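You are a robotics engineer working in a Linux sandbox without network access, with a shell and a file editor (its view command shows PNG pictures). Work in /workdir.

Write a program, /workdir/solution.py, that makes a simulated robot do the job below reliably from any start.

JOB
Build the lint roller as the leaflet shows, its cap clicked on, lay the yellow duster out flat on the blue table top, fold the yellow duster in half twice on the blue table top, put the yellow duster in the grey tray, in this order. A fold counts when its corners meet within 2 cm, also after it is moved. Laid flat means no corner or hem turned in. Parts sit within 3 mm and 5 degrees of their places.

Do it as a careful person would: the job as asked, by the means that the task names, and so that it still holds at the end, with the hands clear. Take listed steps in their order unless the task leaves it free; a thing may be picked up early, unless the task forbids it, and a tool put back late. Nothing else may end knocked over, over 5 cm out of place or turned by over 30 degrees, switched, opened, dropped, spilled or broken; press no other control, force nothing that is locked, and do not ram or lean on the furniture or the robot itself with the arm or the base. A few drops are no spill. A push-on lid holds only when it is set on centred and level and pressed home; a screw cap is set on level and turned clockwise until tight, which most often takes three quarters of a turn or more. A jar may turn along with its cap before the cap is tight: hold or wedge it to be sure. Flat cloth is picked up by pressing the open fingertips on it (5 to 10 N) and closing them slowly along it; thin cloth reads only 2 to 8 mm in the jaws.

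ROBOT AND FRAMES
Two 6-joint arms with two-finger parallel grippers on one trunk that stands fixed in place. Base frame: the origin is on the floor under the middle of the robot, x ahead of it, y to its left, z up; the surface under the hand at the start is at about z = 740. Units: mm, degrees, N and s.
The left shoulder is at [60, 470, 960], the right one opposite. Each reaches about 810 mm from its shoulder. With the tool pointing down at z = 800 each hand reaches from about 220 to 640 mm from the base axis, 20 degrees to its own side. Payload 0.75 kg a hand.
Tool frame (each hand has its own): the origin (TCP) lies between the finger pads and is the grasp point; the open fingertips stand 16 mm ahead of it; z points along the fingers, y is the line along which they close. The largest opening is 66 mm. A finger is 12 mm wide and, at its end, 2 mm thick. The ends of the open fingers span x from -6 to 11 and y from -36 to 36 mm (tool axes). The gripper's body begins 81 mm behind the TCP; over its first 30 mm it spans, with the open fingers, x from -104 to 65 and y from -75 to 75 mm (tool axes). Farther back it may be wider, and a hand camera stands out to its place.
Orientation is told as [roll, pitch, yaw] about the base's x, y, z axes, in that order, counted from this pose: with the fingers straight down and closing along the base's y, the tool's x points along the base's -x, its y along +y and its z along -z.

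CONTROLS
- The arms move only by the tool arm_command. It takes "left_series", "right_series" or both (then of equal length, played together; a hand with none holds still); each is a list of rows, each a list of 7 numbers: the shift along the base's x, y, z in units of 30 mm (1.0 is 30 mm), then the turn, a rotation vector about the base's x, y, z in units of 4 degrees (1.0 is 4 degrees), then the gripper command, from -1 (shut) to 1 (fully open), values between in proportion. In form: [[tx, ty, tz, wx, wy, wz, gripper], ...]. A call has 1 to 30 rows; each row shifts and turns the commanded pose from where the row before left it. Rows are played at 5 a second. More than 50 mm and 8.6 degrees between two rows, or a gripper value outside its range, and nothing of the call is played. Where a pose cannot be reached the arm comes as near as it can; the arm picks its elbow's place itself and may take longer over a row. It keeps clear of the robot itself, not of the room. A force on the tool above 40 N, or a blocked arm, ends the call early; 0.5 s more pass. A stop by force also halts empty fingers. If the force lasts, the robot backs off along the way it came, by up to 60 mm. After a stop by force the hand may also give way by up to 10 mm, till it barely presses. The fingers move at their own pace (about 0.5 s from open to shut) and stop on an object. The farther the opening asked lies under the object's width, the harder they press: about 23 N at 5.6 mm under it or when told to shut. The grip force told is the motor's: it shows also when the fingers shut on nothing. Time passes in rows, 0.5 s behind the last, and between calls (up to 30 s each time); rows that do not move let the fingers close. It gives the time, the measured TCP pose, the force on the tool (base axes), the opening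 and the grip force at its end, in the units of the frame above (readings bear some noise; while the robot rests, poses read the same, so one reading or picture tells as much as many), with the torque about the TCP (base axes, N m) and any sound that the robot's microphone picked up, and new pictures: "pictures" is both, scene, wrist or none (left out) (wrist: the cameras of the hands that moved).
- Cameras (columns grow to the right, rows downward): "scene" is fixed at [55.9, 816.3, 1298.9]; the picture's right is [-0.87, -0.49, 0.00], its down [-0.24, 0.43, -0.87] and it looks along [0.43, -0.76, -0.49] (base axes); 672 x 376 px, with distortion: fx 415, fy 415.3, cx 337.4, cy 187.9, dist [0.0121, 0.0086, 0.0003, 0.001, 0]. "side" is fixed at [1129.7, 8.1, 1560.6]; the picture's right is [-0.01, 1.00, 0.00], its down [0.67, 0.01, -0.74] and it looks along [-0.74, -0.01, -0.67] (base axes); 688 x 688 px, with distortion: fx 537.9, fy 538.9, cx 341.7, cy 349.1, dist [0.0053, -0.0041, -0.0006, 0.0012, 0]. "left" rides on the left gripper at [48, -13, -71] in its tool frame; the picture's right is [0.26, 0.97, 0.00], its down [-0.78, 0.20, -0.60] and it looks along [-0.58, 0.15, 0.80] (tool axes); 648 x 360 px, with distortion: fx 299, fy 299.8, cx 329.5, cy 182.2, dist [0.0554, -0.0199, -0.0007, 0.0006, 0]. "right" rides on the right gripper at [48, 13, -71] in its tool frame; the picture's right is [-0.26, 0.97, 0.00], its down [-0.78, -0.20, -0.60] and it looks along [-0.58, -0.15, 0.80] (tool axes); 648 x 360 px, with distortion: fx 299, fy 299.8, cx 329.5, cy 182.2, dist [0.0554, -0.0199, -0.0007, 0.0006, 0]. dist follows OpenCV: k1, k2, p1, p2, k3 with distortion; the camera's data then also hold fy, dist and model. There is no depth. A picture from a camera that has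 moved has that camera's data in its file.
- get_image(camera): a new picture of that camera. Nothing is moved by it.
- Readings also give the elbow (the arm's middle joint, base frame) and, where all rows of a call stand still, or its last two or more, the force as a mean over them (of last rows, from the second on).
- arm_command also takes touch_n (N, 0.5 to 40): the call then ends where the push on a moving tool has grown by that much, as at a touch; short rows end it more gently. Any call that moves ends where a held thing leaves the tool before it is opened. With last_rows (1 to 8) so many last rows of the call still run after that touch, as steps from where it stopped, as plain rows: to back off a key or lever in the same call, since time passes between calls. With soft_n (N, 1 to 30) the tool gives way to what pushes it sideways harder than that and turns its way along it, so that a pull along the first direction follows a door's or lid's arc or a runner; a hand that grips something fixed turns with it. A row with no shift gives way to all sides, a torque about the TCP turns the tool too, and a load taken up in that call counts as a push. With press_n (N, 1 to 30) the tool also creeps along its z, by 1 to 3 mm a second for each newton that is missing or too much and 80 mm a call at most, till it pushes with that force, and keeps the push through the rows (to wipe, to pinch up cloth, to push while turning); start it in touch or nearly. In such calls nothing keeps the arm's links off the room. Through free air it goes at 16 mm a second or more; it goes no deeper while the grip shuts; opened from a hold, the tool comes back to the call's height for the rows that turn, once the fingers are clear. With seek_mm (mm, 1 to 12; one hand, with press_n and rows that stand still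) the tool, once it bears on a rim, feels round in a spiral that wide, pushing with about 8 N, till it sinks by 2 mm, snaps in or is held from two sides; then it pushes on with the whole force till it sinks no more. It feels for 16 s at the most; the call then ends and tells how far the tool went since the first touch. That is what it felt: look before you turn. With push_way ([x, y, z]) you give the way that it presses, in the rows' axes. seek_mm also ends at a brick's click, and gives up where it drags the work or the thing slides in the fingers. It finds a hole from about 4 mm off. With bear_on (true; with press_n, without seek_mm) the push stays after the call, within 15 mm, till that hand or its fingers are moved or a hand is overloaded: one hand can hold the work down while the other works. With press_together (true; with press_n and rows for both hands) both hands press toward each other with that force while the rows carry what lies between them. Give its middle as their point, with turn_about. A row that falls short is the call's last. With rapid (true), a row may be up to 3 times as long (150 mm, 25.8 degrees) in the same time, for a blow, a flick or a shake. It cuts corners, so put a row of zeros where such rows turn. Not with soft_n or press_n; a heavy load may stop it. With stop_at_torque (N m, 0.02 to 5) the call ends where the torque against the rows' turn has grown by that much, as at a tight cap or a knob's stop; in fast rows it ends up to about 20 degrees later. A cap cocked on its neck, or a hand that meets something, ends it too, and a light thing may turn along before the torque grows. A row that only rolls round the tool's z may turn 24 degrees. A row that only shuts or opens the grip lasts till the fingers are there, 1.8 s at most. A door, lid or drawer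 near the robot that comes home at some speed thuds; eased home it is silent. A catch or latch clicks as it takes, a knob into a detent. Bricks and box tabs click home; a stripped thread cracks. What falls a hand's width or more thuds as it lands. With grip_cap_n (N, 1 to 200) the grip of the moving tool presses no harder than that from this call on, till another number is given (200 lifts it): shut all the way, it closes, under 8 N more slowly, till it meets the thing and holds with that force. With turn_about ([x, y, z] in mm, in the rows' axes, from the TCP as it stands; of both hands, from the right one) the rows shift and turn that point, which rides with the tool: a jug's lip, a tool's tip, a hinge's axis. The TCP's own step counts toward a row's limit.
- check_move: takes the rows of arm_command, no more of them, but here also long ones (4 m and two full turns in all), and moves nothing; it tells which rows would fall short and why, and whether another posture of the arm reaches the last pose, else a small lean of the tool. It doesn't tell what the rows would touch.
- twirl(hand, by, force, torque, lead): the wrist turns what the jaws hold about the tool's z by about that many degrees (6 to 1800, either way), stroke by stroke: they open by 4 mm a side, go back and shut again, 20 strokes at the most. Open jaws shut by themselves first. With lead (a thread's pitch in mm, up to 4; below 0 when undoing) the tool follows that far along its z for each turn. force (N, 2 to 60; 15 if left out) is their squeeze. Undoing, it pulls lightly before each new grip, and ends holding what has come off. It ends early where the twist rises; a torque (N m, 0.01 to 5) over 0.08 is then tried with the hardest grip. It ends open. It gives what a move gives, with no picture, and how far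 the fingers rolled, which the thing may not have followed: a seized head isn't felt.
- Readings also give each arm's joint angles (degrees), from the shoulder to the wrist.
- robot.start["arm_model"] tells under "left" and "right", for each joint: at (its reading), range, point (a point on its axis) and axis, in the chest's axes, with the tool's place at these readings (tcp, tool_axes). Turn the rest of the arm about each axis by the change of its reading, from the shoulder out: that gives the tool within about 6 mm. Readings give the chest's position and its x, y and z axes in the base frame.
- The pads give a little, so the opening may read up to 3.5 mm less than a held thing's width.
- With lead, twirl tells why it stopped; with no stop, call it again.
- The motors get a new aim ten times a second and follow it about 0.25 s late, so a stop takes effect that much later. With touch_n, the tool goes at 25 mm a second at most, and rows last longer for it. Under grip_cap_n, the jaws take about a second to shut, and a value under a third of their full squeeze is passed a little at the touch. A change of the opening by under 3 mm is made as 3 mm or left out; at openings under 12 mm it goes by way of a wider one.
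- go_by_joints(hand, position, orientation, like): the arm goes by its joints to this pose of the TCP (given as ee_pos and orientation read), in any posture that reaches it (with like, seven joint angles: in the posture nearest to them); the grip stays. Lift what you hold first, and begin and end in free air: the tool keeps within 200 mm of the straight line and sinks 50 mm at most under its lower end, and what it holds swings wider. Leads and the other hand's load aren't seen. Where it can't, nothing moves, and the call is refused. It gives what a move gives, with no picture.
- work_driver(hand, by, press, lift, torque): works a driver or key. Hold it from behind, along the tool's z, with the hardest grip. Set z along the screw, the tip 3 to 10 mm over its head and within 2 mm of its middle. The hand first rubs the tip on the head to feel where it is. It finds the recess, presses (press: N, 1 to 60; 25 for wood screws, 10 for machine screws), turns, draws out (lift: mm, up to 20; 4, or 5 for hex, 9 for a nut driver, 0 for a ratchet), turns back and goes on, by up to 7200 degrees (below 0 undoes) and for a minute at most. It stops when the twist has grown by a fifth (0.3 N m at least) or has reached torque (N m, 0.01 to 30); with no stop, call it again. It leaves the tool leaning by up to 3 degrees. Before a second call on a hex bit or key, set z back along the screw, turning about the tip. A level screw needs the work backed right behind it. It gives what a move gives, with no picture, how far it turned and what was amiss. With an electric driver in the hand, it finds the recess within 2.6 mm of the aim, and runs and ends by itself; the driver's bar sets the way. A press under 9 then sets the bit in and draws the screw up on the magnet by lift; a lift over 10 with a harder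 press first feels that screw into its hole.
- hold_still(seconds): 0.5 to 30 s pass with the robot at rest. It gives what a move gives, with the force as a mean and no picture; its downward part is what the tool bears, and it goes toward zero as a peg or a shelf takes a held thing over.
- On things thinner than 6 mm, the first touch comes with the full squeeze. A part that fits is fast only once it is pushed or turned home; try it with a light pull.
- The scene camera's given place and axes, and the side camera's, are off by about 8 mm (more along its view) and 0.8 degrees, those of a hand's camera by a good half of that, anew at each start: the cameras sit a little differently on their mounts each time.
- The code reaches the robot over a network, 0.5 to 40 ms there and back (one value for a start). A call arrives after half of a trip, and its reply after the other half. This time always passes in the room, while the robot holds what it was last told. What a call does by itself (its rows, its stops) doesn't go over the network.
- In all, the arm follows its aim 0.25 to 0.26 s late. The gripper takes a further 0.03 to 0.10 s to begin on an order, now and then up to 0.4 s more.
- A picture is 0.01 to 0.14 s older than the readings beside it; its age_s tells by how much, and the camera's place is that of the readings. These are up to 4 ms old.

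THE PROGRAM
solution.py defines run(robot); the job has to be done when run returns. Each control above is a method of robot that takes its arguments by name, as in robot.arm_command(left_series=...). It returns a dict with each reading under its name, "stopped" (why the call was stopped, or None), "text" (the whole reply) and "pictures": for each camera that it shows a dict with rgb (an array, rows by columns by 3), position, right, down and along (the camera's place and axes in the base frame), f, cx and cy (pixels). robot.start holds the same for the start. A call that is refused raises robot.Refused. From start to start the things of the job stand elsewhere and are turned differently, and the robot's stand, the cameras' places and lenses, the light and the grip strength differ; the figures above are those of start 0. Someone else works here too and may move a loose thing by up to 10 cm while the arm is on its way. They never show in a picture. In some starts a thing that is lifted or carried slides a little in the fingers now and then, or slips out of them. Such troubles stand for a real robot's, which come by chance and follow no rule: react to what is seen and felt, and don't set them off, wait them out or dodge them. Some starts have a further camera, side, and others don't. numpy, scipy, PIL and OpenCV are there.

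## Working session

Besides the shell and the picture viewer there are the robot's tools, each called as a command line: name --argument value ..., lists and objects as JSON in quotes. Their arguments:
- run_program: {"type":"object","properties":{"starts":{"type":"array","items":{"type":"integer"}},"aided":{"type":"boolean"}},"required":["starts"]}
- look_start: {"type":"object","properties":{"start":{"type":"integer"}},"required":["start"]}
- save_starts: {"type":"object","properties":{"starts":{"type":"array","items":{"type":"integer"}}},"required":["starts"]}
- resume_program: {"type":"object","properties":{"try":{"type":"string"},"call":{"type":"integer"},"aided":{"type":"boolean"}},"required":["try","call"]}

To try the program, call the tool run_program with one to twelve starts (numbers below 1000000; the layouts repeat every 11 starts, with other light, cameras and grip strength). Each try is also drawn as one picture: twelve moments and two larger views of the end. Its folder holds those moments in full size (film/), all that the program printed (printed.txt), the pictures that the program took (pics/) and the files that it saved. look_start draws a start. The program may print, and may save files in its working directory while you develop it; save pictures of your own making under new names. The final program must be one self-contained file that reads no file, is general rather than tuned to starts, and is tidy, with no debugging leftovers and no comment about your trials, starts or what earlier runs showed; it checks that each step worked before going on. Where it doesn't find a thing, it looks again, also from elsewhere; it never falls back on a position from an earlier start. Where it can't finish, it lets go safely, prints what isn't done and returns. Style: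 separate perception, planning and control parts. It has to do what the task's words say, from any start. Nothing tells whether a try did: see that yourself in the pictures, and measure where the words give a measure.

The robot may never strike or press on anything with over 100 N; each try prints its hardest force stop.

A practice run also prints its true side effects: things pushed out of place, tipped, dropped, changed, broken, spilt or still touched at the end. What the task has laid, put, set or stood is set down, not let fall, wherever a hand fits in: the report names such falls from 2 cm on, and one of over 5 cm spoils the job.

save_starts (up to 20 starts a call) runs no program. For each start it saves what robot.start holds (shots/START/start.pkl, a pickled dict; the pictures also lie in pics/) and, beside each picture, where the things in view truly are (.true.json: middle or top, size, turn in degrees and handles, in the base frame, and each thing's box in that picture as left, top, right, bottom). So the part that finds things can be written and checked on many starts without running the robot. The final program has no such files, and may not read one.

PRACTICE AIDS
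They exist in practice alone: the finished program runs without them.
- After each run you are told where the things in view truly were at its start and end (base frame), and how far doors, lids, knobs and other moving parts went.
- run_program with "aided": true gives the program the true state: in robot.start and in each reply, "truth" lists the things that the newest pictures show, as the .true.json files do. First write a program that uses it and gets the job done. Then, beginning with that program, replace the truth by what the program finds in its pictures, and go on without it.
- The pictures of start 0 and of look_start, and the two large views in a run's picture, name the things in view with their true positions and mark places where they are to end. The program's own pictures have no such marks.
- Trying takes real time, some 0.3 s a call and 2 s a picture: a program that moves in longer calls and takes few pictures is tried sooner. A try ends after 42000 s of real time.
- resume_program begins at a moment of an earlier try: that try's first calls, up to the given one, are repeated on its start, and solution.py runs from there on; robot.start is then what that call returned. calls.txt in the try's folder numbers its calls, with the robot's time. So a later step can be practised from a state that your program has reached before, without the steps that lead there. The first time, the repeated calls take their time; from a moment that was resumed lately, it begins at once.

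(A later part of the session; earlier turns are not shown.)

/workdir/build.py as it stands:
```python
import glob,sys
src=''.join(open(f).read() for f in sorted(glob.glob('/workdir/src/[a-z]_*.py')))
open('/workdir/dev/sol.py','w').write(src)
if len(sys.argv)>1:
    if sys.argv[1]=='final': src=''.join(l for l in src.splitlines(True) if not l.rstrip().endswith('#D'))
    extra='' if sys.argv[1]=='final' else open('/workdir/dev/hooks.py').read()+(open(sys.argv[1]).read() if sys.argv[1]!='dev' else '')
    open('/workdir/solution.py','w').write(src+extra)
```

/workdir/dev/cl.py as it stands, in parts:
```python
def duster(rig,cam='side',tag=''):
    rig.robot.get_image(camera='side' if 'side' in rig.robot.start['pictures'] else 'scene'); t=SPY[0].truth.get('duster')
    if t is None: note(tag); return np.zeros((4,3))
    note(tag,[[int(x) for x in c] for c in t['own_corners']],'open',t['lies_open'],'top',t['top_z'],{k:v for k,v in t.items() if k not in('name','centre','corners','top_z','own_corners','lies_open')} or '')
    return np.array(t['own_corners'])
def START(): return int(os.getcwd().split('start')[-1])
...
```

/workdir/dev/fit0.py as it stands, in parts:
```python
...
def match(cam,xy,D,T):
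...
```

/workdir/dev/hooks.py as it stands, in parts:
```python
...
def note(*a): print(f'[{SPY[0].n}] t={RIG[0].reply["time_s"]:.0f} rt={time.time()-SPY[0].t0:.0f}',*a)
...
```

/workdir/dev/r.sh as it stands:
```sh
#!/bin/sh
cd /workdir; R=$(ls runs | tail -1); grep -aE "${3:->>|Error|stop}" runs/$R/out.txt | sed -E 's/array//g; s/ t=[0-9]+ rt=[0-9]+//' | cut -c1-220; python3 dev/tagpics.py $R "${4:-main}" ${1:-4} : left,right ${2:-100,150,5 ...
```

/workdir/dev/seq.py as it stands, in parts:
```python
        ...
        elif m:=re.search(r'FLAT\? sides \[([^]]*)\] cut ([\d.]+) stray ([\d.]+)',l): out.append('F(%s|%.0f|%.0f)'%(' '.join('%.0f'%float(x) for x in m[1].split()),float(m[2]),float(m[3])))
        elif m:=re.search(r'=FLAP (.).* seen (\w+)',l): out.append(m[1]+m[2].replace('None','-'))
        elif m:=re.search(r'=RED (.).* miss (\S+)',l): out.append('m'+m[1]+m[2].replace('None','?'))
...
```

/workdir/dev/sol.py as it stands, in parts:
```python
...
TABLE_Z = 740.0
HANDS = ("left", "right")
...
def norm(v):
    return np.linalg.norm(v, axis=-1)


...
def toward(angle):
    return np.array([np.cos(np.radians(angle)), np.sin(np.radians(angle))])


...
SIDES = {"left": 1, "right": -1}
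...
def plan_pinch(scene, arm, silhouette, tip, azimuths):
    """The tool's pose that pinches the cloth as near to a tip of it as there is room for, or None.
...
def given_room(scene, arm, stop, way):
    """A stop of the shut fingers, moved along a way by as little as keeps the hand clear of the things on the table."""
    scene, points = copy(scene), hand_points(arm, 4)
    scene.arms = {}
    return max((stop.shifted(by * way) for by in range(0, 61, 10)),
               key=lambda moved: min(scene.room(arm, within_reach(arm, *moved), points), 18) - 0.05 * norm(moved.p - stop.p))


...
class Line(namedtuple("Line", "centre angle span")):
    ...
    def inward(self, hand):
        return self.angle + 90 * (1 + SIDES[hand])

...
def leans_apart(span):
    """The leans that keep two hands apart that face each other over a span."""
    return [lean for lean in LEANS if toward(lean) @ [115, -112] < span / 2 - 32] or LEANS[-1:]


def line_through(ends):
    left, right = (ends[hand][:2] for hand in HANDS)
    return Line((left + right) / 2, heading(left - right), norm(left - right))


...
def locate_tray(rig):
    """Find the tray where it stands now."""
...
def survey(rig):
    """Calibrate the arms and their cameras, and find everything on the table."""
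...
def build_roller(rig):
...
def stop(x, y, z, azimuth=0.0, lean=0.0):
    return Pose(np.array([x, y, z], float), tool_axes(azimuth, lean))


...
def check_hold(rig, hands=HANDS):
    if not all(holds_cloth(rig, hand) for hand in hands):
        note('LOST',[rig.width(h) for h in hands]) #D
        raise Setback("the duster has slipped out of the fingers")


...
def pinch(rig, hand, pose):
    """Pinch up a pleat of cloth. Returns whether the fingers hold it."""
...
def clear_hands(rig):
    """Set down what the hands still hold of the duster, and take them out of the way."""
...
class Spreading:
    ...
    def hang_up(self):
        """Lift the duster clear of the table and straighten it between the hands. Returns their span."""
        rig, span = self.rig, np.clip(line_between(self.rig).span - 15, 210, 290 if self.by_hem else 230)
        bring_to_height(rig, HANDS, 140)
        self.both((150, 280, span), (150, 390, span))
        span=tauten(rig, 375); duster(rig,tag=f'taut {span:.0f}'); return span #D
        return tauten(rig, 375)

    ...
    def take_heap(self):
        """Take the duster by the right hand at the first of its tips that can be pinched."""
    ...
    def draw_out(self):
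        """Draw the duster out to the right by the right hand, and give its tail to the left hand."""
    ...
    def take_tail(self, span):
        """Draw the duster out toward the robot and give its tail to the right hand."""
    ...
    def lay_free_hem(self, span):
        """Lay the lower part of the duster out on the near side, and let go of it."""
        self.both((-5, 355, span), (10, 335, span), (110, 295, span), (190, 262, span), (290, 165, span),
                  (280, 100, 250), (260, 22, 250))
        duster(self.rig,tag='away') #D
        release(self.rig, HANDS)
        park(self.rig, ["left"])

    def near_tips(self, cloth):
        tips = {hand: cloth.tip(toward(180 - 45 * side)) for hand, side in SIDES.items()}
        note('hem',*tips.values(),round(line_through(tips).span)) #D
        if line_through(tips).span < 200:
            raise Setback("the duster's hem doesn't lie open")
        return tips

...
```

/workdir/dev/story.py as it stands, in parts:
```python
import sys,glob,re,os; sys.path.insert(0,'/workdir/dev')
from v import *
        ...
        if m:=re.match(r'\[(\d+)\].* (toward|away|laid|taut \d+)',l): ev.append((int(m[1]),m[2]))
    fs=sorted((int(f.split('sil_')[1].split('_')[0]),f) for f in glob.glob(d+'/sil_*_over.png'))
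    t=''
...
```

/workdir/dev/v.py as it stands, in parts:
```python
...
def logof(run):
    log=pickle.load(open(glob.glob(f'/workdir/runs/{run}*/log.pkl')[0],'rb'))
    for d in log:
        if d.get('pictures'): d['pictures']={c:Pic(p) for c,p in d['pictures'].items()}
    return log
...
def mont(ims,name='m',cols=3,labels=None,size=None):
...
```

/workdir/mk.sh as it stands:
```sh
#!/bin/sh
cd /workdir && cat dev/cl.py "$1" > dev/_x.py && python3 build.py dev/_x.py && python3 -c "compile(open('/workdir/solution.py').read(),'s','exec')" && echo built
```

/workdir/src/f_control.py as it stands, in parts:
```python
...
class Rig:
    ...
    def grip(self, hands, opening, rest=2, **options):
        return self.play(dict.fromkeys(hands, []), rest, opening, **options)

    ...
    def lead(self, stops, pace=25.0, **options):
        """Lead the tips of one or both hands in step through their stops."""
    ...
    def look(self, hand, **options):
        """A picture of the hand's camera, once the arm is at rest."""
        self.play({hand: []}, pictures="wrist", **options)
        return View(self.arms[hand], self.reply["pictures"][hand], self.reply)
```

```bash
cd /workdir && cat > dev/x_s5.py <<'EOF'
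class Sp(Spreading):
    turns={'left':-25,'right':25}
    def both(self,*places,tilt=0,pace=25):
        def stop_for(side,x,z,span):
            h='left' if side>0 else 'right'
            az,lean=(-90*side,leans_apart(span)[0]) if self.by_hem else (self.turns[h],0)
            return stop(self.near+x,self.middle+side*span/2*np.cos(np.radians(tilt)),TABLE_Z+z+span*np.sin(np.radians(abs(tilt)))*(0.85 if side*tilt<0 else -0.15),az,lean)
        places=np.vstack([places[:1]]+[np.linspace(a,b,4)[1:] for a,b in zip(places,places[1:])])
        stops={hand:[stop_for(side,*place) for place in places] for hand,side in SIDES.items()}
        stops['left']=[given_room(self.rig.scene,self.rig.arms['left'],place,np.array([0,-1,0])) for place in stops['left']]
        self.rig.lead(stops,pace); check_hold(self.rig)
def state(rig,tag):
    c=duster(rig,tag=''); rig.robot.get_image(camera='scene')
    low=np.argsort(c[:,2])[:2]; low=low[np.argsort(-c[low,1])]
    note('>>',tag,low,[(c[k]-rig.tips(h)).round().astype(int).tolist() for k,h in zip(low,HANDS)],round(norm(c[low[0]]-c[low[1]])))
def main(rig,spy):
    survey(rig); build_roller(rig); locate_tray(rig); tips=None
    for k in range(2):
        s=Sp(rig)
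        try:
            if tips is None: s.take_heap()
            else:
                line=line_through(tips); p=tips['right']+115*toward(line.angle); p=cloth.rim[norm(cloth.rim-p).argmin()]
                pose=plan_pinch(rig.scene,rig.arms['right'],cloth,p,line.inward('right')+np.arange(-20,21,10))
                if pose is None or not pinch(rig,'right',pose): s.take_heap()
            tips=None
            s.draw_out(); s.take_tail(s.hang_up())
            s.turns={'left':(45,-135)[START()%2],'right':25}
            span=s.hang_up(); state(rig,f'hung {s.turns["left"]}')
            s.both((150,390,span-8),tilt=32); rig.grip(HANDS,None,3); state(rig,'tilted')
            s.both((150,390,span)); rig.grip(HANDS,None,3); state(rig,'level')
            row=lambda z:[0,0,z/30,0,0,0,-1]
            rows=[row(60),row(-60)]*3+[row(0)]*4
            rig.reply=rig.robot.arm_command(left_series=rows,right_series=rows,rapid=True); check_hold(rig); state(rig,f'shaken {rig.reply["stopped"]}')
            s.lay_free_hem(span); cloth=s.look(80,210); tips=s.near_tips(cloth)
        except Setback as e:
            print('Spreading the duster anew:',e); clear_hands(rig)
    clear_hands(rig)
EOF
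./mk.sh dev/x_s5.py
```

```text
built
```

run_program --starts '[88,89,90,91,92,93,94,95,96,97,98,99]' --aided true

```text
start 88: the program ran to its end; ended at 840 s after 637 calls; force stops 0; side effects: none; picture: runs/114_start88/film.png
truly, at the start (base frame, mm): roller drum middle [359.0, 143.0, 784.0], turned 127.0 degrees; bearing ring middle [234.0, 122.0, 746.0], turned 3.0 degrees; fresh lint roll middle [332.0, 284.0, 790.0], turned -126.0 degrees; roller cover middle [460.0, 396.0, 802.0], turned -13.0 degrees; roller end cap middle [259.0, 361.0, 749.0], turned 2.0 degrees; yellow duster middle [444.0, -84.0, 762.0], its own corners [[485.0, 10.0, 771.0], [437.0, -81.0, 741.0], [375.0, -159.0, 743.0], [514.0, -82.0, 759.0]], 18% lying open; blue table top top [560.0, -45.0, 740.0], turned -90.0 degrees; tray top [390.0, -390.0, 744.0], turned -90.0 degrees; lint roller handle middle [490.0, 225.0, 849.0], turned -90.0 degrees; leaflet middle [701.0, 298.0, 873.0], turned -74.0 degrees
truly, at the end (base frame, mm): roller cover middle [491.0, 223.0, 903.0], turned 49.0 degrees; yellow duster middle [487.0, -41.0, 754.0], its own corners [[528.0, 27.0, 741.0], [525.0, 75.0, 741.0], [350.0, -95.0, 741.0], [490.0, -159.0, 758.0]], 29% lying open; blue table top top [560.0, -45.0, 740.0], turned -90.0 degrees; tray top [390.0, -390.0, 744.0], turned -90.0 degrees; grey tray middle [390.0, -390.0, 755.0], turned -90.0 degrees; lint roller handle middle [490.0, 225.0, 849.0], turned -88.0 degrees

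start 89: the program ran to its end; ended at 860 s after 616 calls; force stops 0; side effects: none; picture: runs/114_start89/film.png
truly, at the start (base frame, mm): roller drum middle [360.0, 122.0, 784.0], turned -81.0 degrees; bearing ring middle [511.0, 365.0, 746.0], turned 53.0 degrees; fresh lint roll middle [301.0, 260.0, 790.0], turned 88.0 degrees; roller cover middle [377.0, 196.0, 802.0], turned 178.0 degrees; roller end cap middle [418.0, 327.0, 749.0], turned 86.0 degrees; yellow duster middle [536.0, -24.0, 763.0], its own corners [[595.0, 71.0, 746.0], [526.0, -4.0, 741.0], [431.0, -62.0, 741.0], [600.0, -45.0, 761.0]], 18% lying open; blue table top top [610.0, 5.0, 740.0], turned -90.0 degrees; tray top [440.0, -340.0, 744.0], turned -90.0 degrees; grey tray middle [440.0, -340.0, 755.0], turned -90.0 degrees; lint roller handle middle [540.0, 275.0, 849.0], turned -90.0 degrees
truly, at the end (base frame, mm): roller cover middle [541.0, 278.0, 903.0], turned -88.0 degrees; yellow duster middle [481.0, -24.0, 751.0], its own corners [[532.0, 138.0, 741.0], [507.0, -86.0, 746.0], [431.0, -181.0, 744.0], [489.0, 126.0, 741.0]], 31% lying open; blue table top top [610.0, 5.0, 740.0], turned -90.0 degrees; tray top [440.0, -340.0, 744.0], turned -90.0 degrees; grey tray middle [440.0, -340.0, 755.0], turned -90.0 degrees; lint roller handle middle [540.0, 275.0, 849.0], turned -88.0 degrees

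start 90: the program ran to its end; ended at 827 s after 625 calls; force stops 0; side effects: none; picture: runs/114_start90/film.png
truly, at the start (base frame, mm): roller drum middle [417.0, 47.0, 784.0], turned 107.0 degrees; bearing ring middle [592.0, 145.0, 746.0], turned -58.0 degrees; fresh lint roll middle [532.0, 341.0, 790.0], turned 6.0 degrees; roller cover middle [389.0, 171.0, 802.0], turned 59.0 degrees; roller end cap middle [491.0, 131.0, 749.0], turned -148.0 degrees; yellow duster middle [489.0, -119.0, 763.0], its own corners [[559.0, -13.0, 761.0], [481.0, -103.0, 741.0], [383.0, -135.0, 741.0], [559.0, -143.0, 760.0]], 20% lying open; blue table top top [610.0, -45.0, 740.0], turned -90.0 degrees; tray top [440.0, -390.0, 744.0], turned -90.0 degrees; lint roller handle middle [540.0, 225.0, 849.0], turned -90.0 degrees; grey tray middle [440.0, -390.0, 755.0], turned -90.0 degrees
truly, at the end (base frame, mm): roller cover middle [540.0, 225.0, 903.0], turned 119.0 degrees; yellow duster middle [481.0, -55.0, 746.0], its own corners [[491.0, 87.0, 751.0], [519.0, -163.0, 743.0], [369.0, -233.0, 743.0], [340.0, 107.0, 741.0]], 59% lying open; blue table top top [610.0, -45.0, 740.0], turned -90.0 degrees; tray top [440.0, -390.0, 744.0], turned -90.0 degrees; grey tray middle [440.0, -390.0, 755.0], turned -90.0 degrees; lint roller handle middle [540.0, 225.0, 849.0], turned -91.0 degrees

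start 91: the program ran to its end; ended at 906 s after 638 calls; force stops 0; side effects: none; picture: runs/114_start91/film.png
truly, at the start (base frame, mm): roller drum middle [322.0, 169.0, 784.0], turned -48.0 degrees; bearing ring middle [306.0, 338.0, 746.0], turned -147.0 degrees; fresh lint roll middle [402.0, 222.0, 790.0], turned 15.0 degrees; roller cover middle [610.0, 371.0, 802.0], turned -35.0 degrees; roller end cap middle [212.0, 192.0, 749.0], turned 137.0 degrees; yellow duster middle [517.0, -117.0, 762.0], its own corners [[605.0, -31.0, 768.0], [506.0, -91.0, 741.0], [398.0, -151.0, 741.0], [585.0, -128.0, 768.0]], 20% lying open; blue table top top [560.0, -45.0, 740.0], turned -90.0 degrees; tray top [390.0, -390.0, 744.0], turned -90.0 degrees; lint roller handle middle [490.0, 225.0, 849.0], turned -90.0 degrees
truly, at the end (base frame, mm): roller cover middle [488.0, 224.0, 903.0], turned -4.0 degrees; yellow duster middle [438.0, -37.0, 752.0], its own corners [[511.0, 68.0, 754.0], [478.0, -175.0, 749.0], [377.0, -173.0, 741.0], [439.0, 100.0, 741.0]], 32% lying open; blue table top top [560.0, -45.0, 740.0], turned -90.0 degrees; tray top [390.0, -390.0, 744.0], turned -90.0 degrees; grey tray middle [390.0, -390.0, 755.0], turned -90.0 degrees; lint roller handle middle [490.0, 225.0, 849.0], turned -86.0 degrees

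start 92: the program ran to its end; ended at 795 s after 587 calls; force stops 0; side effects: none; picture: runs/114_start92/film.png
truly, at the start (base frame, mm): roller drum middle [251.0, 101.0, 784.0], turned -35.0 degrees; bearing ring middle [523.0, 111.0, 746.0], turned -113.0 degrees; fresh lint roll middle [421.0, 366.0, 790.0], turned -69.0 degrees; roller cover middle [262.0, 370.0, 802.0], turned 33.0 degrees; roller end cap middle [434.0, 210.0, 749.0], turned 3.0 degrees; yellow duster middle [494.0, -39.0, 763.0], its own corners [[543.0, 60.0, 745.0], [477.0, -35.0, 741.0], [392.0, -89.0, 742.0], [566.0, -65.0, 742.0]], 18% lying open; blue table top top [560.0, 5.0, 740.0], turned -90.0 degrees; tray top [390.0, -340.0, 744.0], turned -90.0 degrees; lint roller handle middle [490.0, 275.0, 849.0], turned -90.0 degrees
truly, at the end (base frame, mm): roller cover middle [491.0, 274.0, 903.0], turned 137.0 degrees; yellow duster middle [474.0, 6.0, 749.0], its own corners [[505.0, 91.0, 743.0], [490.0, -114.0, 743.0], [351.0, -130.0, 741.0], [399.0, 91.0, 747.0]], 35% lying open; blue table top top [560.0, 5.0, 740.0], turned -90.0 degrees; tray top [390.0, -340.0, 744.0], turned -90.0 degrees; grey tray middle [390.0, -340.0, 755.0], turned -90.0 degrees; lint roller handle middle [490.0, 275.0, 849.0], turned -97.0 degrees

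start 93: the program ran to its end; ended at 860 s after 603 calls; force stops 0; side effects: none; picture: runs/114_start93/film.png
truly, at the start (base frame, mm): roller drum middle [413.0, 390.0, 784.0], turned 163.0 degrees; bearing ring middle [302.0, 156.0, 746.0], turned 130.0 degrees; fresh lint roll middle [336.0, 308.0, 790.0], turned -88.0 degrees; roller cover middle [456.0, 469.0, 802.0], turned -41.0 degrees; roller end cap middle [225.0, 356.0, 749.0], turned 158.0 degrees; yellow duster middle [383.0, -14.0, 761.0], its own corners [[452.0, 73.0, 748.0], [373.0, -22.0, 741.0], [281.0, -45.0, 742.0], [448.0, -35.0, 749.0]], 18% lying open; blue table top top [510.0, 5.0, 740.0], turned -90.0 degrees; tray top [340.0, -340.0, 744.0], turned -90.0 degrees; lint roller handle middle [440.0, 275.0, 849.0], turned -90.0 degrees; leaflet middle [637.0, 366.0, 873.0], turned -99.0 degrees
truly, at the end (base frame, mm): roller cover middle [442.0, 273.0, 903.0], turned 15.0 degrees; yellow duster middle [429.0, -37.0, 744.0], its own corners [[303.0, 138.0, 741.0], [282.0, -202.0, 741.0], [496.0, -162.0, 748.0], [470.0, 129.0, 744.0]], 64% lying open; blue table top top [510.0, 5.0, 740.0], turned -90.0 degrees; tray top [340.0, -340.0, 744.0], turned -90.0 degrees; grey tray middle [340.0, -340.0, 755.0], turned -90.0 degrees; lint roller handle middle [440.0, 274.0, 849.0], turned -83.0 degrees; leaflet middle [637.0, 366.0, 873.0], turned -99.0 degrees

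start 94: the program ran to its end; ended at 915 s after 654 calls; force stops 0; side effects: none; picture: runs/114_start94/film.png
truly, at the start (base frame, mm): roller drum middle [305.0, 225.0, 784.0], turned -10.0 degrees; bearing ring middle [315.0, 154.0, 746.0], turned 12.0 degrees; fresh lint roll middle [294.0, 307.0, 790.0], turned 143.0 degrees; roller cover middle [383.0, 344.0, 802.0], turned 117.0 degrees; roller end cap middle [458.0, 109.0, 749.0], turned -11.0 degrees; yellow duster middle [422.0, -101.0, 760.0], its own corners [[473.0, -1.0, 754.0], [415.0, -100.0, 741.0], [336.0, -178.0, 741.0], [451.0, -89.0, 790.0]], 18% lying open; blue table top top [510.0, -45.0, 740.0], turned -90.0 degrees; tray top [340.0, -390.0, 744.0], turned -90.0 degrees; lint roller handle middle [440.0, 225.0, 849.0], turned -90.0 degrees; grey tray middle [340.0, -390.0, 755.0], turned -90.0 degrees; leaflet middle [651.0, 322.0, 873.0], turned -74.0 degrees
truly, at the end (base frame, mm): roller cover middle [439.0, 224.0, 903.0], turned -167.0 degrees; yellow duster middle [459.0, -39.0, 750.0], its own corners [[464.0, 58.0, 754.0], [487.0, -179.0, 755.0], [317.0, -159.0, 743.0], [502.0, 64.0, 742.0]], 37% lying open; blue table top top [510.0, -45.0, 740.0], turned -90.0 degrees; tray top [340.0, -390.0, 744.0], turned -90.0 degrees; grey tray middle [340.0, -390.0, 755.0], turned -90.0 degrees; lint roller handle middle [440.0, 225.0, 849.0], turned -87.0 degrees

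start 95: the program ran to its end; ended at 913 s after 689 calls; force stops 0; side effects: none; picture: runs/114_start95/film.png
truly, at the start (base frame, mm): roller drum middle [394.0, 209.0, 784.0], turned 146.0 degrees; bearing ring middle [357.0, 27.0, 746.0], turned -159.0 degrees; fresh lint roll middle [316.0, 329.0, 790.0], turned -138.0 degrees; roller cover middle [491.0, 236.0, 802.0], turned -123.0 degrees; roller end cap middle [293.0, 104.0, 749.0], turned -70.0 degrees; yellow duster middle [516.0, -216.0, 761.0], its own corners [[553.0, -104.0, 762.0], [509.0, -210.0, 741.0], [432.0, -316.0, 741.0], [584.0, -200.0, 750.0]], 18% lying open; blue table top top [560.0, -145.0, 740.0], turned -90.0 degrees; tray top [390.0, -490.0, 744.0], turned -90.0 degrees; lint roller handle middle [490.0, 125.0, 849.0], turned -90.0 degrees
truly, at the end (base frame, mm): roller cover middle [489.0, 126.0, 903.0], turned -90.0 degrees; yellow duster middle [441.0, -157.0, 743.0], its own corners [[300.0, 15.0, 741.0], [480.0, 4.0, 761.0], [496.0, -314.0, 747.0], [315.0, -333.0, 741.0]], 65% lying open; blue table top top [560.0, -145.0, 740.0], turned -90.0 degrees; tray top [390.0, -490.0, 744.0], turned -90.0 degrees; grey tray middle [390.0, -490.0, 755.0], turned -90.0 degrees

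start 96: the program ran to its end; ended at 880 s after 632 calls; force stops 0; side effects: none; picture: runs/114_start96/film.png
truly, at the start (base frame, mm): roller drum middle [483.0, 105.0, 784.0], turned 107.0 degrees; bearing ring middle [421.0, 382.0, 746.0], turned 118.0 degrees; fresh lint roll middle [259.0, 358.0, 790.0], turned 22.0 degrees; roller cover middle [397.0, 261.0, 802.0], turned -131.0 degrees; roller end cap middle [394.0, 124.0, 749.0], turned -100.0 degrees; yellow duster middle [448.0, -138.0, 758.0], its own corners [[474.0, -24.0, 763.0], [438.0, -124.0, 741.0], [386.0, -263.0, 741.0], [515.0, -126.0, 773.0]], 18% lying open; blue table top top [560.0, -95.0, 740.0], turned -90.0 degrees; tray top [390.0, -440.0, 744.0], turned -90.0 degrees; lint roller handle middle [490.0, 175.0, 849.0], turned -90.0 degrees; grey tray middle [390.0, -440.0, 755.0], turned -90.0 degrees
truly, at the end (base frame, mm): roller cover middle [490.0, 177.0, 903.0], turned -74.0 degrees; yellow duster middle [463.0, -120.0, 752.0], its own corners [[455.0, 39.0, 753.0], [506.0, -234.0, 753.0], [311.0, -248.0, 741.0], [492.0, 0.0, 743.0]], 37% lying open; blue table top top [560.0, -95.0, 740.0], turned -90.0 degrees; tray top [390.0, -440.0, 744.0], turned -90.0 degrees; grey tray middle [390.0, -440.0, 755.0], turned -90.0 degrees; lint roller handle middle [490.0, 175.0, 849.0], turned -87.0 degrees

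start 97: the program ran to its end; ended at 865 s after 622 calls; force stops 0; side effects: none; picture: runs/114_start97/film.png
truly, at the start (base frame, mm): roller drum middle [344.0, 177.0, 784.0], turned -156.0 degrees; bearing ring middle [303.0, 370.0, 746.0], turned -155.0 degrees; fresh lint roll middle [278.0, -59.0, 790.0], turned -131.0 degrees; roller cover middle [270.0, 251.0, 802.0], turned 89.0 degrees; roller end cap middle [423.0, 366.0, 749.0], turned 129.0 degrees; yellow duster middle [507.0, -85.0, 758.0], its own corners [[542.0, 35.0, 759.0], [503.0, -64.0, 741.0], [428.0, -197.0, 741.0], [565.0, -73.0, 797.0]], 20% lying open; blue table top top [560.0, -95.0, 740.0], turned -90.0 degrees; tray top [390.0, -440.0, 744.0], turned -90.0 degrees; lint roller handle middle [490.0, 175.0, 849.0], turned -90.0 degrees
truly, at the end (base frame, mm): roller cover middle [492.0, 176.0, 903.0], turned 176.0 degrees; yellow duster middle [443.0, -99.0, 743.0], its own corners [[481.0, -273.0, 745.0], [493.0, 33.0, 743.0], [319.0, 77.0, 741.0], [305.0, -271.0, 741.0]], 62% lying open; blue table top top [560.0, -95.0, 740.0], turned -90.0 degrees; tray top [390.0, -440.0, 744.0], turned -90.0 degrees; grey tray middle [390.0, -440.0, 755.0], turned -90.0 degrees

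start 98: the program ran to its end; ended at 822 s after 607 calls; force stops 0; side effects: none; picture: runs/114_start98/film.png
truly, at the start (base frame, mm): roller drum middle [400.0, 141.0, 784.0], turned -29.0 degrees; bearing ring middle [391.0, 42.0, 746.0], turned 112.0 degrees; fresh lint roll middle [481.0, 116.0, 790.0], turned 69.0 degrees; roller cover middle [302.0, 302.0, 802.0], turned -10.0 degrees; roller end cap middle [328.0, 136.0, 749.0], turned -124.0 degrees; yellow duster middle [462.0, -98.0, 761.0], its own corners [[515.0, 9.0, 756.0], [451.0, -92.0, 741.0], [358.0, -149.0, 741.0], [531.0, -105.0, 769.0]], 19% lying open; blue table top top [560.0, -45.0, 740.0], turned -90.0 degrees; tray top [390.0, -390.0, 744.0], turned -90.0 degrees; lint roller handle middle [490.0, 225.0, 849.0], turned -90.0 degrees; grey tray middle [390.0, -390.0, 755.0], turned -90.0 degrees; leaflet middle [692.0, 302.0, 873.0], turned -102.0 degrees
truly, at the end (base frame, mm): roller cover middle [490.0, 224.0, 903.0], turned 98.0 degrees; yellow duster middle [463.0, -52.0, 754.0], its own corners [[458.0, 68.0, 742.0], [485.0, -218.0, 752.0], [313.0, -130.0, 748.0], [428.0, 51.0, 741.0]], 31% lying open; blue table top top [560.0, -45.0, 740.0], turned -90.0 degrees; tray top [390.0, -390.0, 744.0], turned -90.0 degrees; grey tray middle [390.0, -390.0, 755.0], turned -90.0 degrees; lint roller handle middle [490.0, 225.0, 849.0], turned -91.0 degrees

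start 99: the program ran to its end; ended at 837 s after 624 calls; force stops 0; side effects: none; picture: runs/114_start99/film.png
truly, at the start (base frame, mm): roller drum middle [359.0, 143.0, 784.0], turned 127.0 degrees; bearing ring middle [235.0, 122.0, 746.0], turned 3.0 degrees; fresh lint roll middle [333.0, 284.0, 790.0], turned -126.0 degrees; roller cover middle [460.0, 396.0, 802.0], turned -13.0 degrees; roller end cap middle [259.0, 361.0, 749.0], turned 2.0 degrees; yellow duster middle [444.0, -84.0, 762.0], its own corners [[485.0, 10.0, 771.0], [437.0, -81.0, 741.0], [375.0, -159.0, 743.0], [514.0, -83.0, 759.0]], 18% lying open; blue table top top [560.0, -45.0, 740.0], turned -90.0 degrees; tray top [390.0, -390.0, 744.0], turned -90.0 degrees; lint roller handle middle [490.0, 225.0, 849.0], turned -90.0 degrees
truly, at the end (base frame, mm): roller cover middle [490.0, 225.0, 903.0], turned 53.0 degrees; yellow duster middle [443.0, -55.0, 744.0], its own corners [[509.0, 69.0, 760.0], [488.0, -200.0, 753.0], [314.0, -236.0, 744.0], [300.0, 106.0, 751.0]], 64% lying open; blue table top top [560.0, -45.0, 740.0], turned -90.0 degrees; tray top [390.0, -390.0, 744.0], turned -90.0 degrees; grey tray middle [390.0, -390.0, 755.0], turned -90.0 degrees; lint roller handle middle [490.0, 225.0, 849.0], turned -88.0 degrees
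```

```bash
cd /workdir; python3 dev/hangs.py '114_*' | cut -c1-150; grep -a ">>\|anew\|Error" runs/114_*/out.txt | sed -E 's/runs.114_start//; s/.out.txt//; s/ t=[0-9]+ rt=[0-9]+//'
```

```text
88: 461 after drawn  372 l:c1 d 16/ 33 w2.4 az -58 r:c9 d  0/  0 w2.4 az  39 | low [1 3] y 157  132 z [ 868 1008]
88: 499 after toward 279 l:c1 d 16/ 33 w2.4 az -58 r:c1 d 27/174 w2.4 az  53 | low [3 2] y -28  -23 z [862 825] => H345 off   2   2
88: 574 after drawn  318 l:c1 d 51/ 74 w2.4 az -95 r:c2 d123/190 w2.7 az  61 | low [0 3] y -64  146 z [983 959]
88: 614 after toward 294 l:c1 d 51/ 74 w2.4 az -95 r:c3 d 19/185 w4.8 az  20 | low [1 2] y -83  119 z [985 869] => H193 off  54   4
89: 422 after drawn  370 l:c0 d 31/100 w2.5 az  20 r:c9 d  0/  0 w2.2 az  33 | low [1 3] y 157  118 z [ 879 1004]
89: 457 after toward 266 l:c0 d 31/100 w2.5 az  20 r:c1 d 25/148 w2.2 az  36 | low [3 2] y  -4  -65 z [814 852] => H353 off   3   3
89: 540 after drawn  360 l:c0 d 11/ 91 w2.2 az-133 r:c2 d117/130 w2.2 az  97 | low [1 3] y 131  189 z [ 892 1002]
89: 592 after toward 271 l:c0 d 11/ 91 w2.2 az-133 r:c1 d 16/ 70 w1.7 az   8 | low [3 2] y   1  -37 z [924 873] => H308 off  21  31
90: 447 after drawn  358 l:c0 d 31/ 66 w2.7 az -41 r:c9 d  0/  0 w6.9 az   7 | low [1 2] y 156 -202 z [ 910 1012]
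90: 483 after toward 272 l:c0 d 31/ 66 w2.7 az -41 r:c1 d 48/116 w2.4 az -12 | low [3 2] y   3  -50 z [831 876] => H338 off   5  11
90: 567 after drawn  371 l:c0 d 32/111 w2.4 az -35 r:c2 d117/140 w2.7 az 101 | low [1 3] y 180   96 z [897 969]
90: 602 after toward 262 l:c0 d 32/111 w2.4 az -35 r:c1 d 19/ 99 w2.7 az   0 | low [3 2] y -13  -82 z [820 853] => H345 off   4   3
91: 465 after drawn  370 l:c1 d 21/ 39 w2.2 az -72 r:c9 d  0/  0 w2.2 az  23 | low [1 2] y 176 -109 z [ 891 1004]
91: 501 after toward 267 l:c1 d 21/ 39 w2.2 az -72 r:c1 d 35/242 w3.1 az  43 | low [3 2] y  20  -59 z [817 841] => H352 off   6  33
91: 582 after drawn  325 l:c0 d 21/118 w3.1 az -55 r:c2 d 98/185 w2.2 az  98 | low [1 3] y 156  168 z [903 994]
91: 615 after toward 238 l:c0 d 21/118 w3.1 az -55 r:c1 d 37/ 48 w2.6 az -13 | low [3 2] y -55    1 z [916 831] => H245 off  65  20
92: 421 after drawn  370 l:c0 d 33/137 w2.7 az -48 r:c9 d  0/  0 w3.4 az  42 | low [1 3] y 172  103 z [ 877 1012]
92: 455 after toward 258 l:c0 d 33/137 w2.7 az -48 r:c1 d 27/170 w2.4 az  57 | low [3 2] y  57  -29 z [875 836] => H304 off  52   5
92: 534 after drawn  308 l:c0 d 40/ 84 w9.2 az -85 r:c2 d121/142 w2.4 az  64 | low [1 3] y  56  183 z [927 990]
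92: 564 after toward 194 l:c0 d 40/ 84 w9.2 az -85 r:c1 d 44/ 80 w1.7 az  -1 | low [3 2] y  77  -53 z [893 855] => H275 off  66   7
93: 429 after drawn  369 l:c0 d 38/117 w4.3 az-107 r:c9 d  0/  0 w4.0 az 104 | low [1 3] y 171  137 z [926 991]
93: 465 after toward 262 l:c0 d 38/117 w4.3 az-107 r:c1 d 17/ 25 w1.7 az  -1 | low [1 2] y -19   16 z [839 798]
93: 545 after drawn  301 l:c3 d 31/ 51 w2.6 az -43 r:c9 d  0/  0 w4.3 az  39 | low [0 2] y 148    1 z [946 936]
93: 580 after toward 277 l:c3 d 31/ 51 w2.6 az -43 r:c2 d 22/ 57 w2.6 az  20 | low [0 1] y   2  -47 z [815 828] => H343 off   7   6
94: 454 after drawn  357 l:c0 d 62/147 w3.7 az-136 r:c9 d  0/  0 w3.4 az  30 | low [1 3] y 107  182 z [ 890 1006]
94: 489 after toward 241 l:c0 d 62/147 w3.7 az-136 r:c1 d 21/144 w2.4 az  57 | low [3 2] y  82   69 z [1033  854] => H128 off  53  12
94: 580 after drawn  369 l:c0 d 34/ 99 w3.4 az -26 r:c9 d  0/  0 w2.4 az  71 | low [3 1] y 115  225 z [958 906]
94: 631 after toward 227 l:c0 d 34/ 99 w3.4 az -26 r:c1 d 18/ 52 w2.0 az  36 | low [3 2] y  19   12 z [944 839] => H237 off  45  13
95: 477 after drawn  335 l:c1 d 52/ 58 w2.1 az -97 r:c9 d  0/  0 w2.4 az  43 | low [0 3] y -25   39 z [973 951]
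95: 525 after toward 372 l:c1 d 52/ 58 w2.1 az -97 r:c3 d 30/ 96 w2.8 az  13 | low [1 2] y-137  131 z [968 866] => H297 off  60  78
95: 627 after drawn  370 l:c1 d 31/ 52 w2.1 az -67 r:c3 d 59/ 94 w3.1 az  -8 | low [0 2] y 210   79 z [910 942]
95: 666 after toward 299 l:c1 d 31/ 52 w2.1 az -67 r:c2 d 30/ 65 w2.8 az  29 | low [0 3] y   4  -22 z [810 832] => H346 off   2   3
96: 446 after drawn  357 l:c0 d 34/ 80 w2.5 az -99 r:c9 d  0/  0 w1.9 az -17 | low [1 2] y 103 -158 z [874 964]
96: 482 after toward 253 l:c0 d 34/ 80 w2.5 az -99 r:c1 d 32/197 w2.8 az  51 | low [3 2] y -38  -16 z [885 834] => H191 off 153   2
96: 572 after drawn  334 l:c0 d 36/ 44 w2.8 az -10 r:c9 d  0/  0 w2.5 az  85 | low [1 2] y 178 -332 z [ 889 1110]
96: 609 after toward 258 l:c0 d 36/ 44 w2.8 az -10 r:c1 d 34/220 w2.2 az  43 | low [3 2] y  -4   18 z [1011  836] => H308 off   7   1
97: 439 after drawn  300 l:c0 d 30/ 70 w3.0 az -71 r:c9 d  0/  0 w2.4 az  56 | low [0 3] y -35    7 z [967 973]
97: 487 after toward 363 l:c0 d 30/ 70 w3.0 az -71 r:c3 d 27/192 w2.7 az   1 | low [0 2] y 105  152 z [995 892] => H313 off  74  77
97: 564 after drawn  305 l:c1 d 22/ 88 w3.0 az -34 r:c3 d 78/ 83 w3.0 az  65 | low [0 3] y 175  -44 z [ 927 1015]
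97: 599 after toward 268 l:c1 d 22/ 88 w3.0 az -34 r:c0 d 32/207 w2.7 az  47 | low [2 3] y -19  -41 z [820 826] => H349 off   3   3
98: 428 after drawn  371 l:c0 d 28/142 w2.7 az -42 r:c9 d  0/  0 w3.3 az  19 | low [1 3] y 162  129 z [ 881 1004]
98: 463 after toward 263 l:c0 d 28/142 w2.7 az -42 r:c1 d 10/151 w3.0 az   3 | low [3 2] y 110  -24 z [866 842] => H278 off  70  12
98: 546 after drawn  346 l:c0 d 45/119 w2.4 az -87 r:c3 d 95/128 w2.1 az  80 | low [1 3] y 188  139 z [ 900 1002]
98: 584 after toward 289 l:c0 d 45/119 w2.4 az -87 r:c1 d 27/101 w3.0 az  23 | low [3 2] y  12   74 z [972 835] => H211 off   8  11
99: 447 after drawn  354 l:c0 d 34/ 38 w2.5 az  23 r:c9 d  0/  0 w2.5 az  39 | low [1 3] y 138  128 z [ 872 1007]
99: 483 after toward 255 l:c0 d 34/ 38 w2.5 az  23 r:c1 d 26/167 w2.3 az  15 | low [3 2] y -12  -73 z [818 835] => H335 off   1   8
99: 564 after drawn  371 l:c0 d 31/168 w2.2 az -76 r:c2 d122/186 w2.3 az 117 | low [1 3] y 184   58 z [893 975]
99: 601 after toward 284 l:c0 d 31/168 w2.2 az -76 r:c1 d 24/ 91 w2.3 az 153 | low [3 2] y  89  -23 z [835 831] => H346 off   5   2
88:[501] >> hung 45 [3 2] [[-26, 17, -262], [-28, -32, -319]] 336
88:[505] >> tilted [3 2] [[-22, -67, -257], [36, -5, -320]] 204
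88:[509] >> level [3 2] [[-25, 26, -262], [-21, -26, -319]] 335
88:[512] >> shaken None [3 2] [[-19, 23, -262], [-22, -12, -318]] 324
88:[616] >> hung 45 [1 2] [[5, -15, -141], [-51, 127, -268]] 202
88:[620] >> tilted [1 2] [[30, -18, -129], [-51, -11, -322]] 263
88:[624] >> level [1 2] [[9, -1, -140], [-32, 106, -277]] 232
88:[627] >> shaken None [1 2] [[12, -5, -141], [-38, 113, -274]] 227
88:Spreading the duster anew: the duster's hem doesn't lie open
89:[459] >> hung -135 [3 2] [[8, -16, -312], [40, -40, -295]] 300
89:[463] >> tilted [3 2] [[1, -124, -282], [8, 13, -299]] 154
89:[467] >> level [3 2] [[-12, 7, -311], [39, -33, -294]] 312
89:[470] >> shaken None [3 2] [[-4, 11, -313], [41, -35, -294]] 319
89:[594] >> hung -135 [3 2] [[-6, 0, -201], [8, -20, -271]] 302
89:[598] >> tilted [3 2] [[0, -61, -202], [14, 12, -276]] 171
89:[602] >> level [3 2] [[14, -1, -205], [17, -26, -271]] 302
89:[605] >> shaken None [3 2] [[10, 4, -210], [5, -26, -273]] 309
90:[485] >> hung 45 [3 2] [[4, -15, -293], [54, -21, -268]] 294
90:[489] >> tilted [3 2] [[-11, -112, -267], [53, 52, -258]] 174
90:[493] >> level [3 2] [[4, 8, -296], [63, -15, -266]] 301
90:[496] >> shaken None [3 2] [[5, 19, -295], [50, -23, -269]] 318
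90:[604] >> hung 45 [3 2] [[-12, 5, -305], [44, -56, -292]] 336
90:[608] >> tilted [3 2] [[14, -97, -285], [-42, -67, -282]] 246
90:[612] >> level [3 2] [[-21, 22, -306], [31, -47, -296]] 337
90:[615] >> shaken None [3 2] [[-16, 32, -304], [48, -35, -300]] 340
91:[503] >> hung -135 [3 2] [[-32, -19, -306], [57, -51, -305]] 323
91:[507] >> tilted [3 2] [[-35, -117, -290], [35, 7, -315]] 169
91:[511] >> level [3 2] [[-33, -1, -307], [44, -53, -306]] 329
91:[514] >> shaken None [3 2] [[-32, 7, -307], [58, -34, -308]] 321
91:[617] >> hung -135 [3 2] [[27, 72, -209], [42, 14, -308]] 314
91:[621] >> tilted [3 2] [[15, 19, -222], [88, 79, -291]] 171
91:[625] >> level [3 2] [[14, 81, -207], [54, 17, -307]] 319
91:[628] >> shaken None [3 2] [[-15, 86, -205], [59, 30, -306]] 323
92:[457] >> hung 45 [3 2] [[-60, -59, -251], [-7, -36, -308]] 253
92:[461] >> tilted [3 2] [[-80, -82, -236], [35, -12, -311]] 200
92:[465] >> level [3 2] [[-65, -37, -259], [-9, -34, -307]] 264
92:[468] >> shaken None [3 2] [[-53, -44, -261], [-12, -19, -307]] 244
92:[566] >> hung 45 [3 2] [[-37, -54, -230], [-15, -41, -282]] 193
92:[570] >> tilted [3 2] [[-50, -38, -226], [23, -35, -286]] 194
92:[574] >> level [3 2] [[-29, -56, -229], [-5, -35, -285]] 176
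92:[577] >> shaken None [3 2] [[-29, -55, -229], [-8, -30, -286]] 175
93:[467] >> hung -135 [1 2] [[-2, 23, -285], [1, 11, -342]] 282
93:[471] >> tilted [1 2] [[18, -47, -279], [-9, -65, -335]] 260
93:[475] >> level [1 2] [[14, 34, -285], [0, 23, -353]] 280
93:Spreading the duster anew: the duster has slipped out of the fingers
93:[582] >> hung -135 [0 1] [[6, 5, -311], [0, -39, -307]] 327
93:[586] >> tilted [0 1] [[1, -103, -287], [15, 3, -317]] 169
93:[590] >> level [0 1] [[-2, 14, -310], [-2, -38, -305]] 330
93:[593] >> shaken None [0 1] [[-1, 19, -312], [0, -28, -304]] 330
94:[491] >> hung 45 [3 2] [[-77, -93, -91], [-56, 61, -289]] 204
94:[495] >> tilted [3 2] [[-62, -87, -66], [-73, -39, -304]] 203
94:[499] >> level [3 2] [[-61, -78, -117], [-36, 56, -294]] 200
94:[502] >> shaken None [3 2] [[-67, -81, -123], [-35, 88, -285]] 198
94:Spreading the duster anew: the duster's hem doesn't lie open
94:[633] >> hung 45 [3 2] [[24, -30, -180], [-63, 9, -302]] 233
94:[637] >> tilted [3 2] [[26, -17, -182], [-32, -105, -295]] 295
94:[641] >> level [3 2] [[22, -30, -183], [-48, 6, -303]] 230
94:[644] >> shaken None [3 2] [[26, -22, -182], [-36, 24, -304]] 229
95:[527] >> hung -135 [1 2] [[18, 31, -162], [-22, 133, -269]] 296
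95:[531] >> tilted [1 2] [[3, -18, -163], [-20, -15, -319]] 318
95:[535] >> level [1 2] [[21, 38, -161], [-23, 116, -282]] 316
95:[538] >> shaken None [1 2] [[18, 34, -160], [-20, 112, -283]] 316
95:[668] >> hung -135 [0 3] [[26, -5, -316], [-39, -13, -304]] 318
95:[672] >> tilted [0 3] [[4, -117, -285], [-43, -17, -305]] 210
95:[676] >> level [0 3] [[31, 3, -315], [-42, -5, -305]] 317
95:[679] >> shaken None [0 3] [[26, -3, -314], [-42, -20, -304]] 328
96:[484] >> hung 45 [3 2] [[-8, 21, -240], [-26, -22, -310]] 305
96:[488] >> tilted [3 2] [[-25, -18, -235], [35, -30, -315]] 245
96:[492] >> level [3 2] [[-10, 35, -241], [-27, -10, -312]] 307
96:[495] >> shaken None [3 2] [[-11, 17, -244], [-19, -17, -311]] 296
96:Spreading the duster anew: the duster's hem doesn't lie open
96:[611] >> hung 45 [3 2] [[-38, -7, -117], [-67, 14, -303]] 299
96:[615] >> tilted [3 2] [[-43, -27, -122], [-91, -22, -309]] 234
96:[619] >> level [3 2] [[-46, -4, -156], [-55, 3, -309]] 293
96:[622] >> shaken None [3 2] [[-39, -18, -163], [-52, -9, -310]] 286
97:[489] >> hung -135 [0 2] [[25, -101, -137], [-49, 157, -244]] 166
97:[493] >> tilted [1 2] [[6, 16, -94], [-22, -5, -320]] 334
97:[497] >> level [0 2] [[23, -99, -137], [-42, 151, -255]] 174
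97:[500] >> shaken None [0 2] [[23, -102, -129], [-42, 150, -252]] 172
97:[601] >> hung -135 [2 3] [[26, 13, -308], [3, -36, -311]] 323
97:[605] >> tilted [2 3] [[11, -84, -292], [28, 7, -316]] 179
97:[609] >> level [2 3] [[29, 18, -307], [16, -32, -311]] 321
97:[612] >> shaken None [2 3] [[24, 4, -309], [13, -43, -310]] 321
98:[465] >> hung 45 [3 2] [[-23, -118, -258], [38, -27, -302]] 193
98:[469] >> tilted [3 2] [[-60, -88, -251], [21, 60, -290]] 152
98:[473] >> level [3 2] [[-78, -63, -274], [50, -22, -300]] 255
98:[476] >> shaken None [3 2] [[-85, -66, -272], [43, -22, -303]] 258
98:[586] >> hung 45 [3 2] [[-46, -20, -153], [-28, 76, -306]] 243
98:[590] >> tilted [3 2] [[-49, -26, -139], [14, -27, -328]] 263
98:[594] >> level [3 2] [[-29, -18, -155], [-27, 81, -311]] 237
98:[597] >> shaken None [3 2] [[-36, -16, -152], [-28, 89, -303]] 238
99:[485] >> hung -135 [3 2] [[-31, -9, -305], [16, -57, -308]] 314
99:[489] >> tilted [3 2] [[-18, -85, -289], [32, 17, -313]] 166
99:[493] >> level [3 2] [[-30, 9, -307], [19, -50, -309]] 318
99:[496] >> shaken None [3 2] [[-37, 1, -306], [11, -40, -310]] 304
99:[603] >> hung -135 [3 2] [[-61, -87, -290], [20, -34, -310]] 251
99:[607] >> tilted [3 2] [[-37, -147, -265], [-36, -21, -298]] 158
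99:[611] >> level [3 2] [[-69, -41, -295], [-1, -37, -307]] 291
99:[614] >> shaken None [3 2] [[-61, -52, -297], [2, -31, -309]] 275
```

```bash
cd /workdir && cat > dev/story2.py <<'EOF'
import sys,glob,re,os; sys.path.insert(0,'/workdir/dev')
from v import *
ims=[];lab=[]
for pat in sys.argv[1].split(','):
  for d in sorted(glob.glob('/workdir/runs/'+pat)):
    fs=sorted((int(f.split('sil_')[1].split('_')[0]),f) for f in glob.glob(d+'/sil_*_over.png')); fl=''
    for l in open(d+'/out.txt',errors='replace'):
        if m:=re.match(r'\[(\d+)\].* away',l): a=int(m[1]); fl=''
        elif m:=re.search(r'=FLAP (.).* seen (\w+)',l): fl+=' '+m[1]+m[2].replace('None','-')
        elif m:=re.match(r'\[(\d+)\].* laid',l):
            for n in (a,int(m[1])):
                f=[f for k,f in fs if k>n][:1]
                ims.append(cv2.imread(f[0])[50:470,50:470,::-1]); lab.append(f'{d[-2:]}:{n}{fl if n==a else ""}')
sl=eval('np.s_['+(sys.argv[3] if len(sys.argv)>3 else ':')+']'); c=int(sys.argv[2]); w=1620//c
print(len(ims)); mont(ims[sl],cols=c,labels=lab[sl],size=(w,w))
EOF
python3 dev/story2.py '113_*' 6 :30
```

```text
26
```

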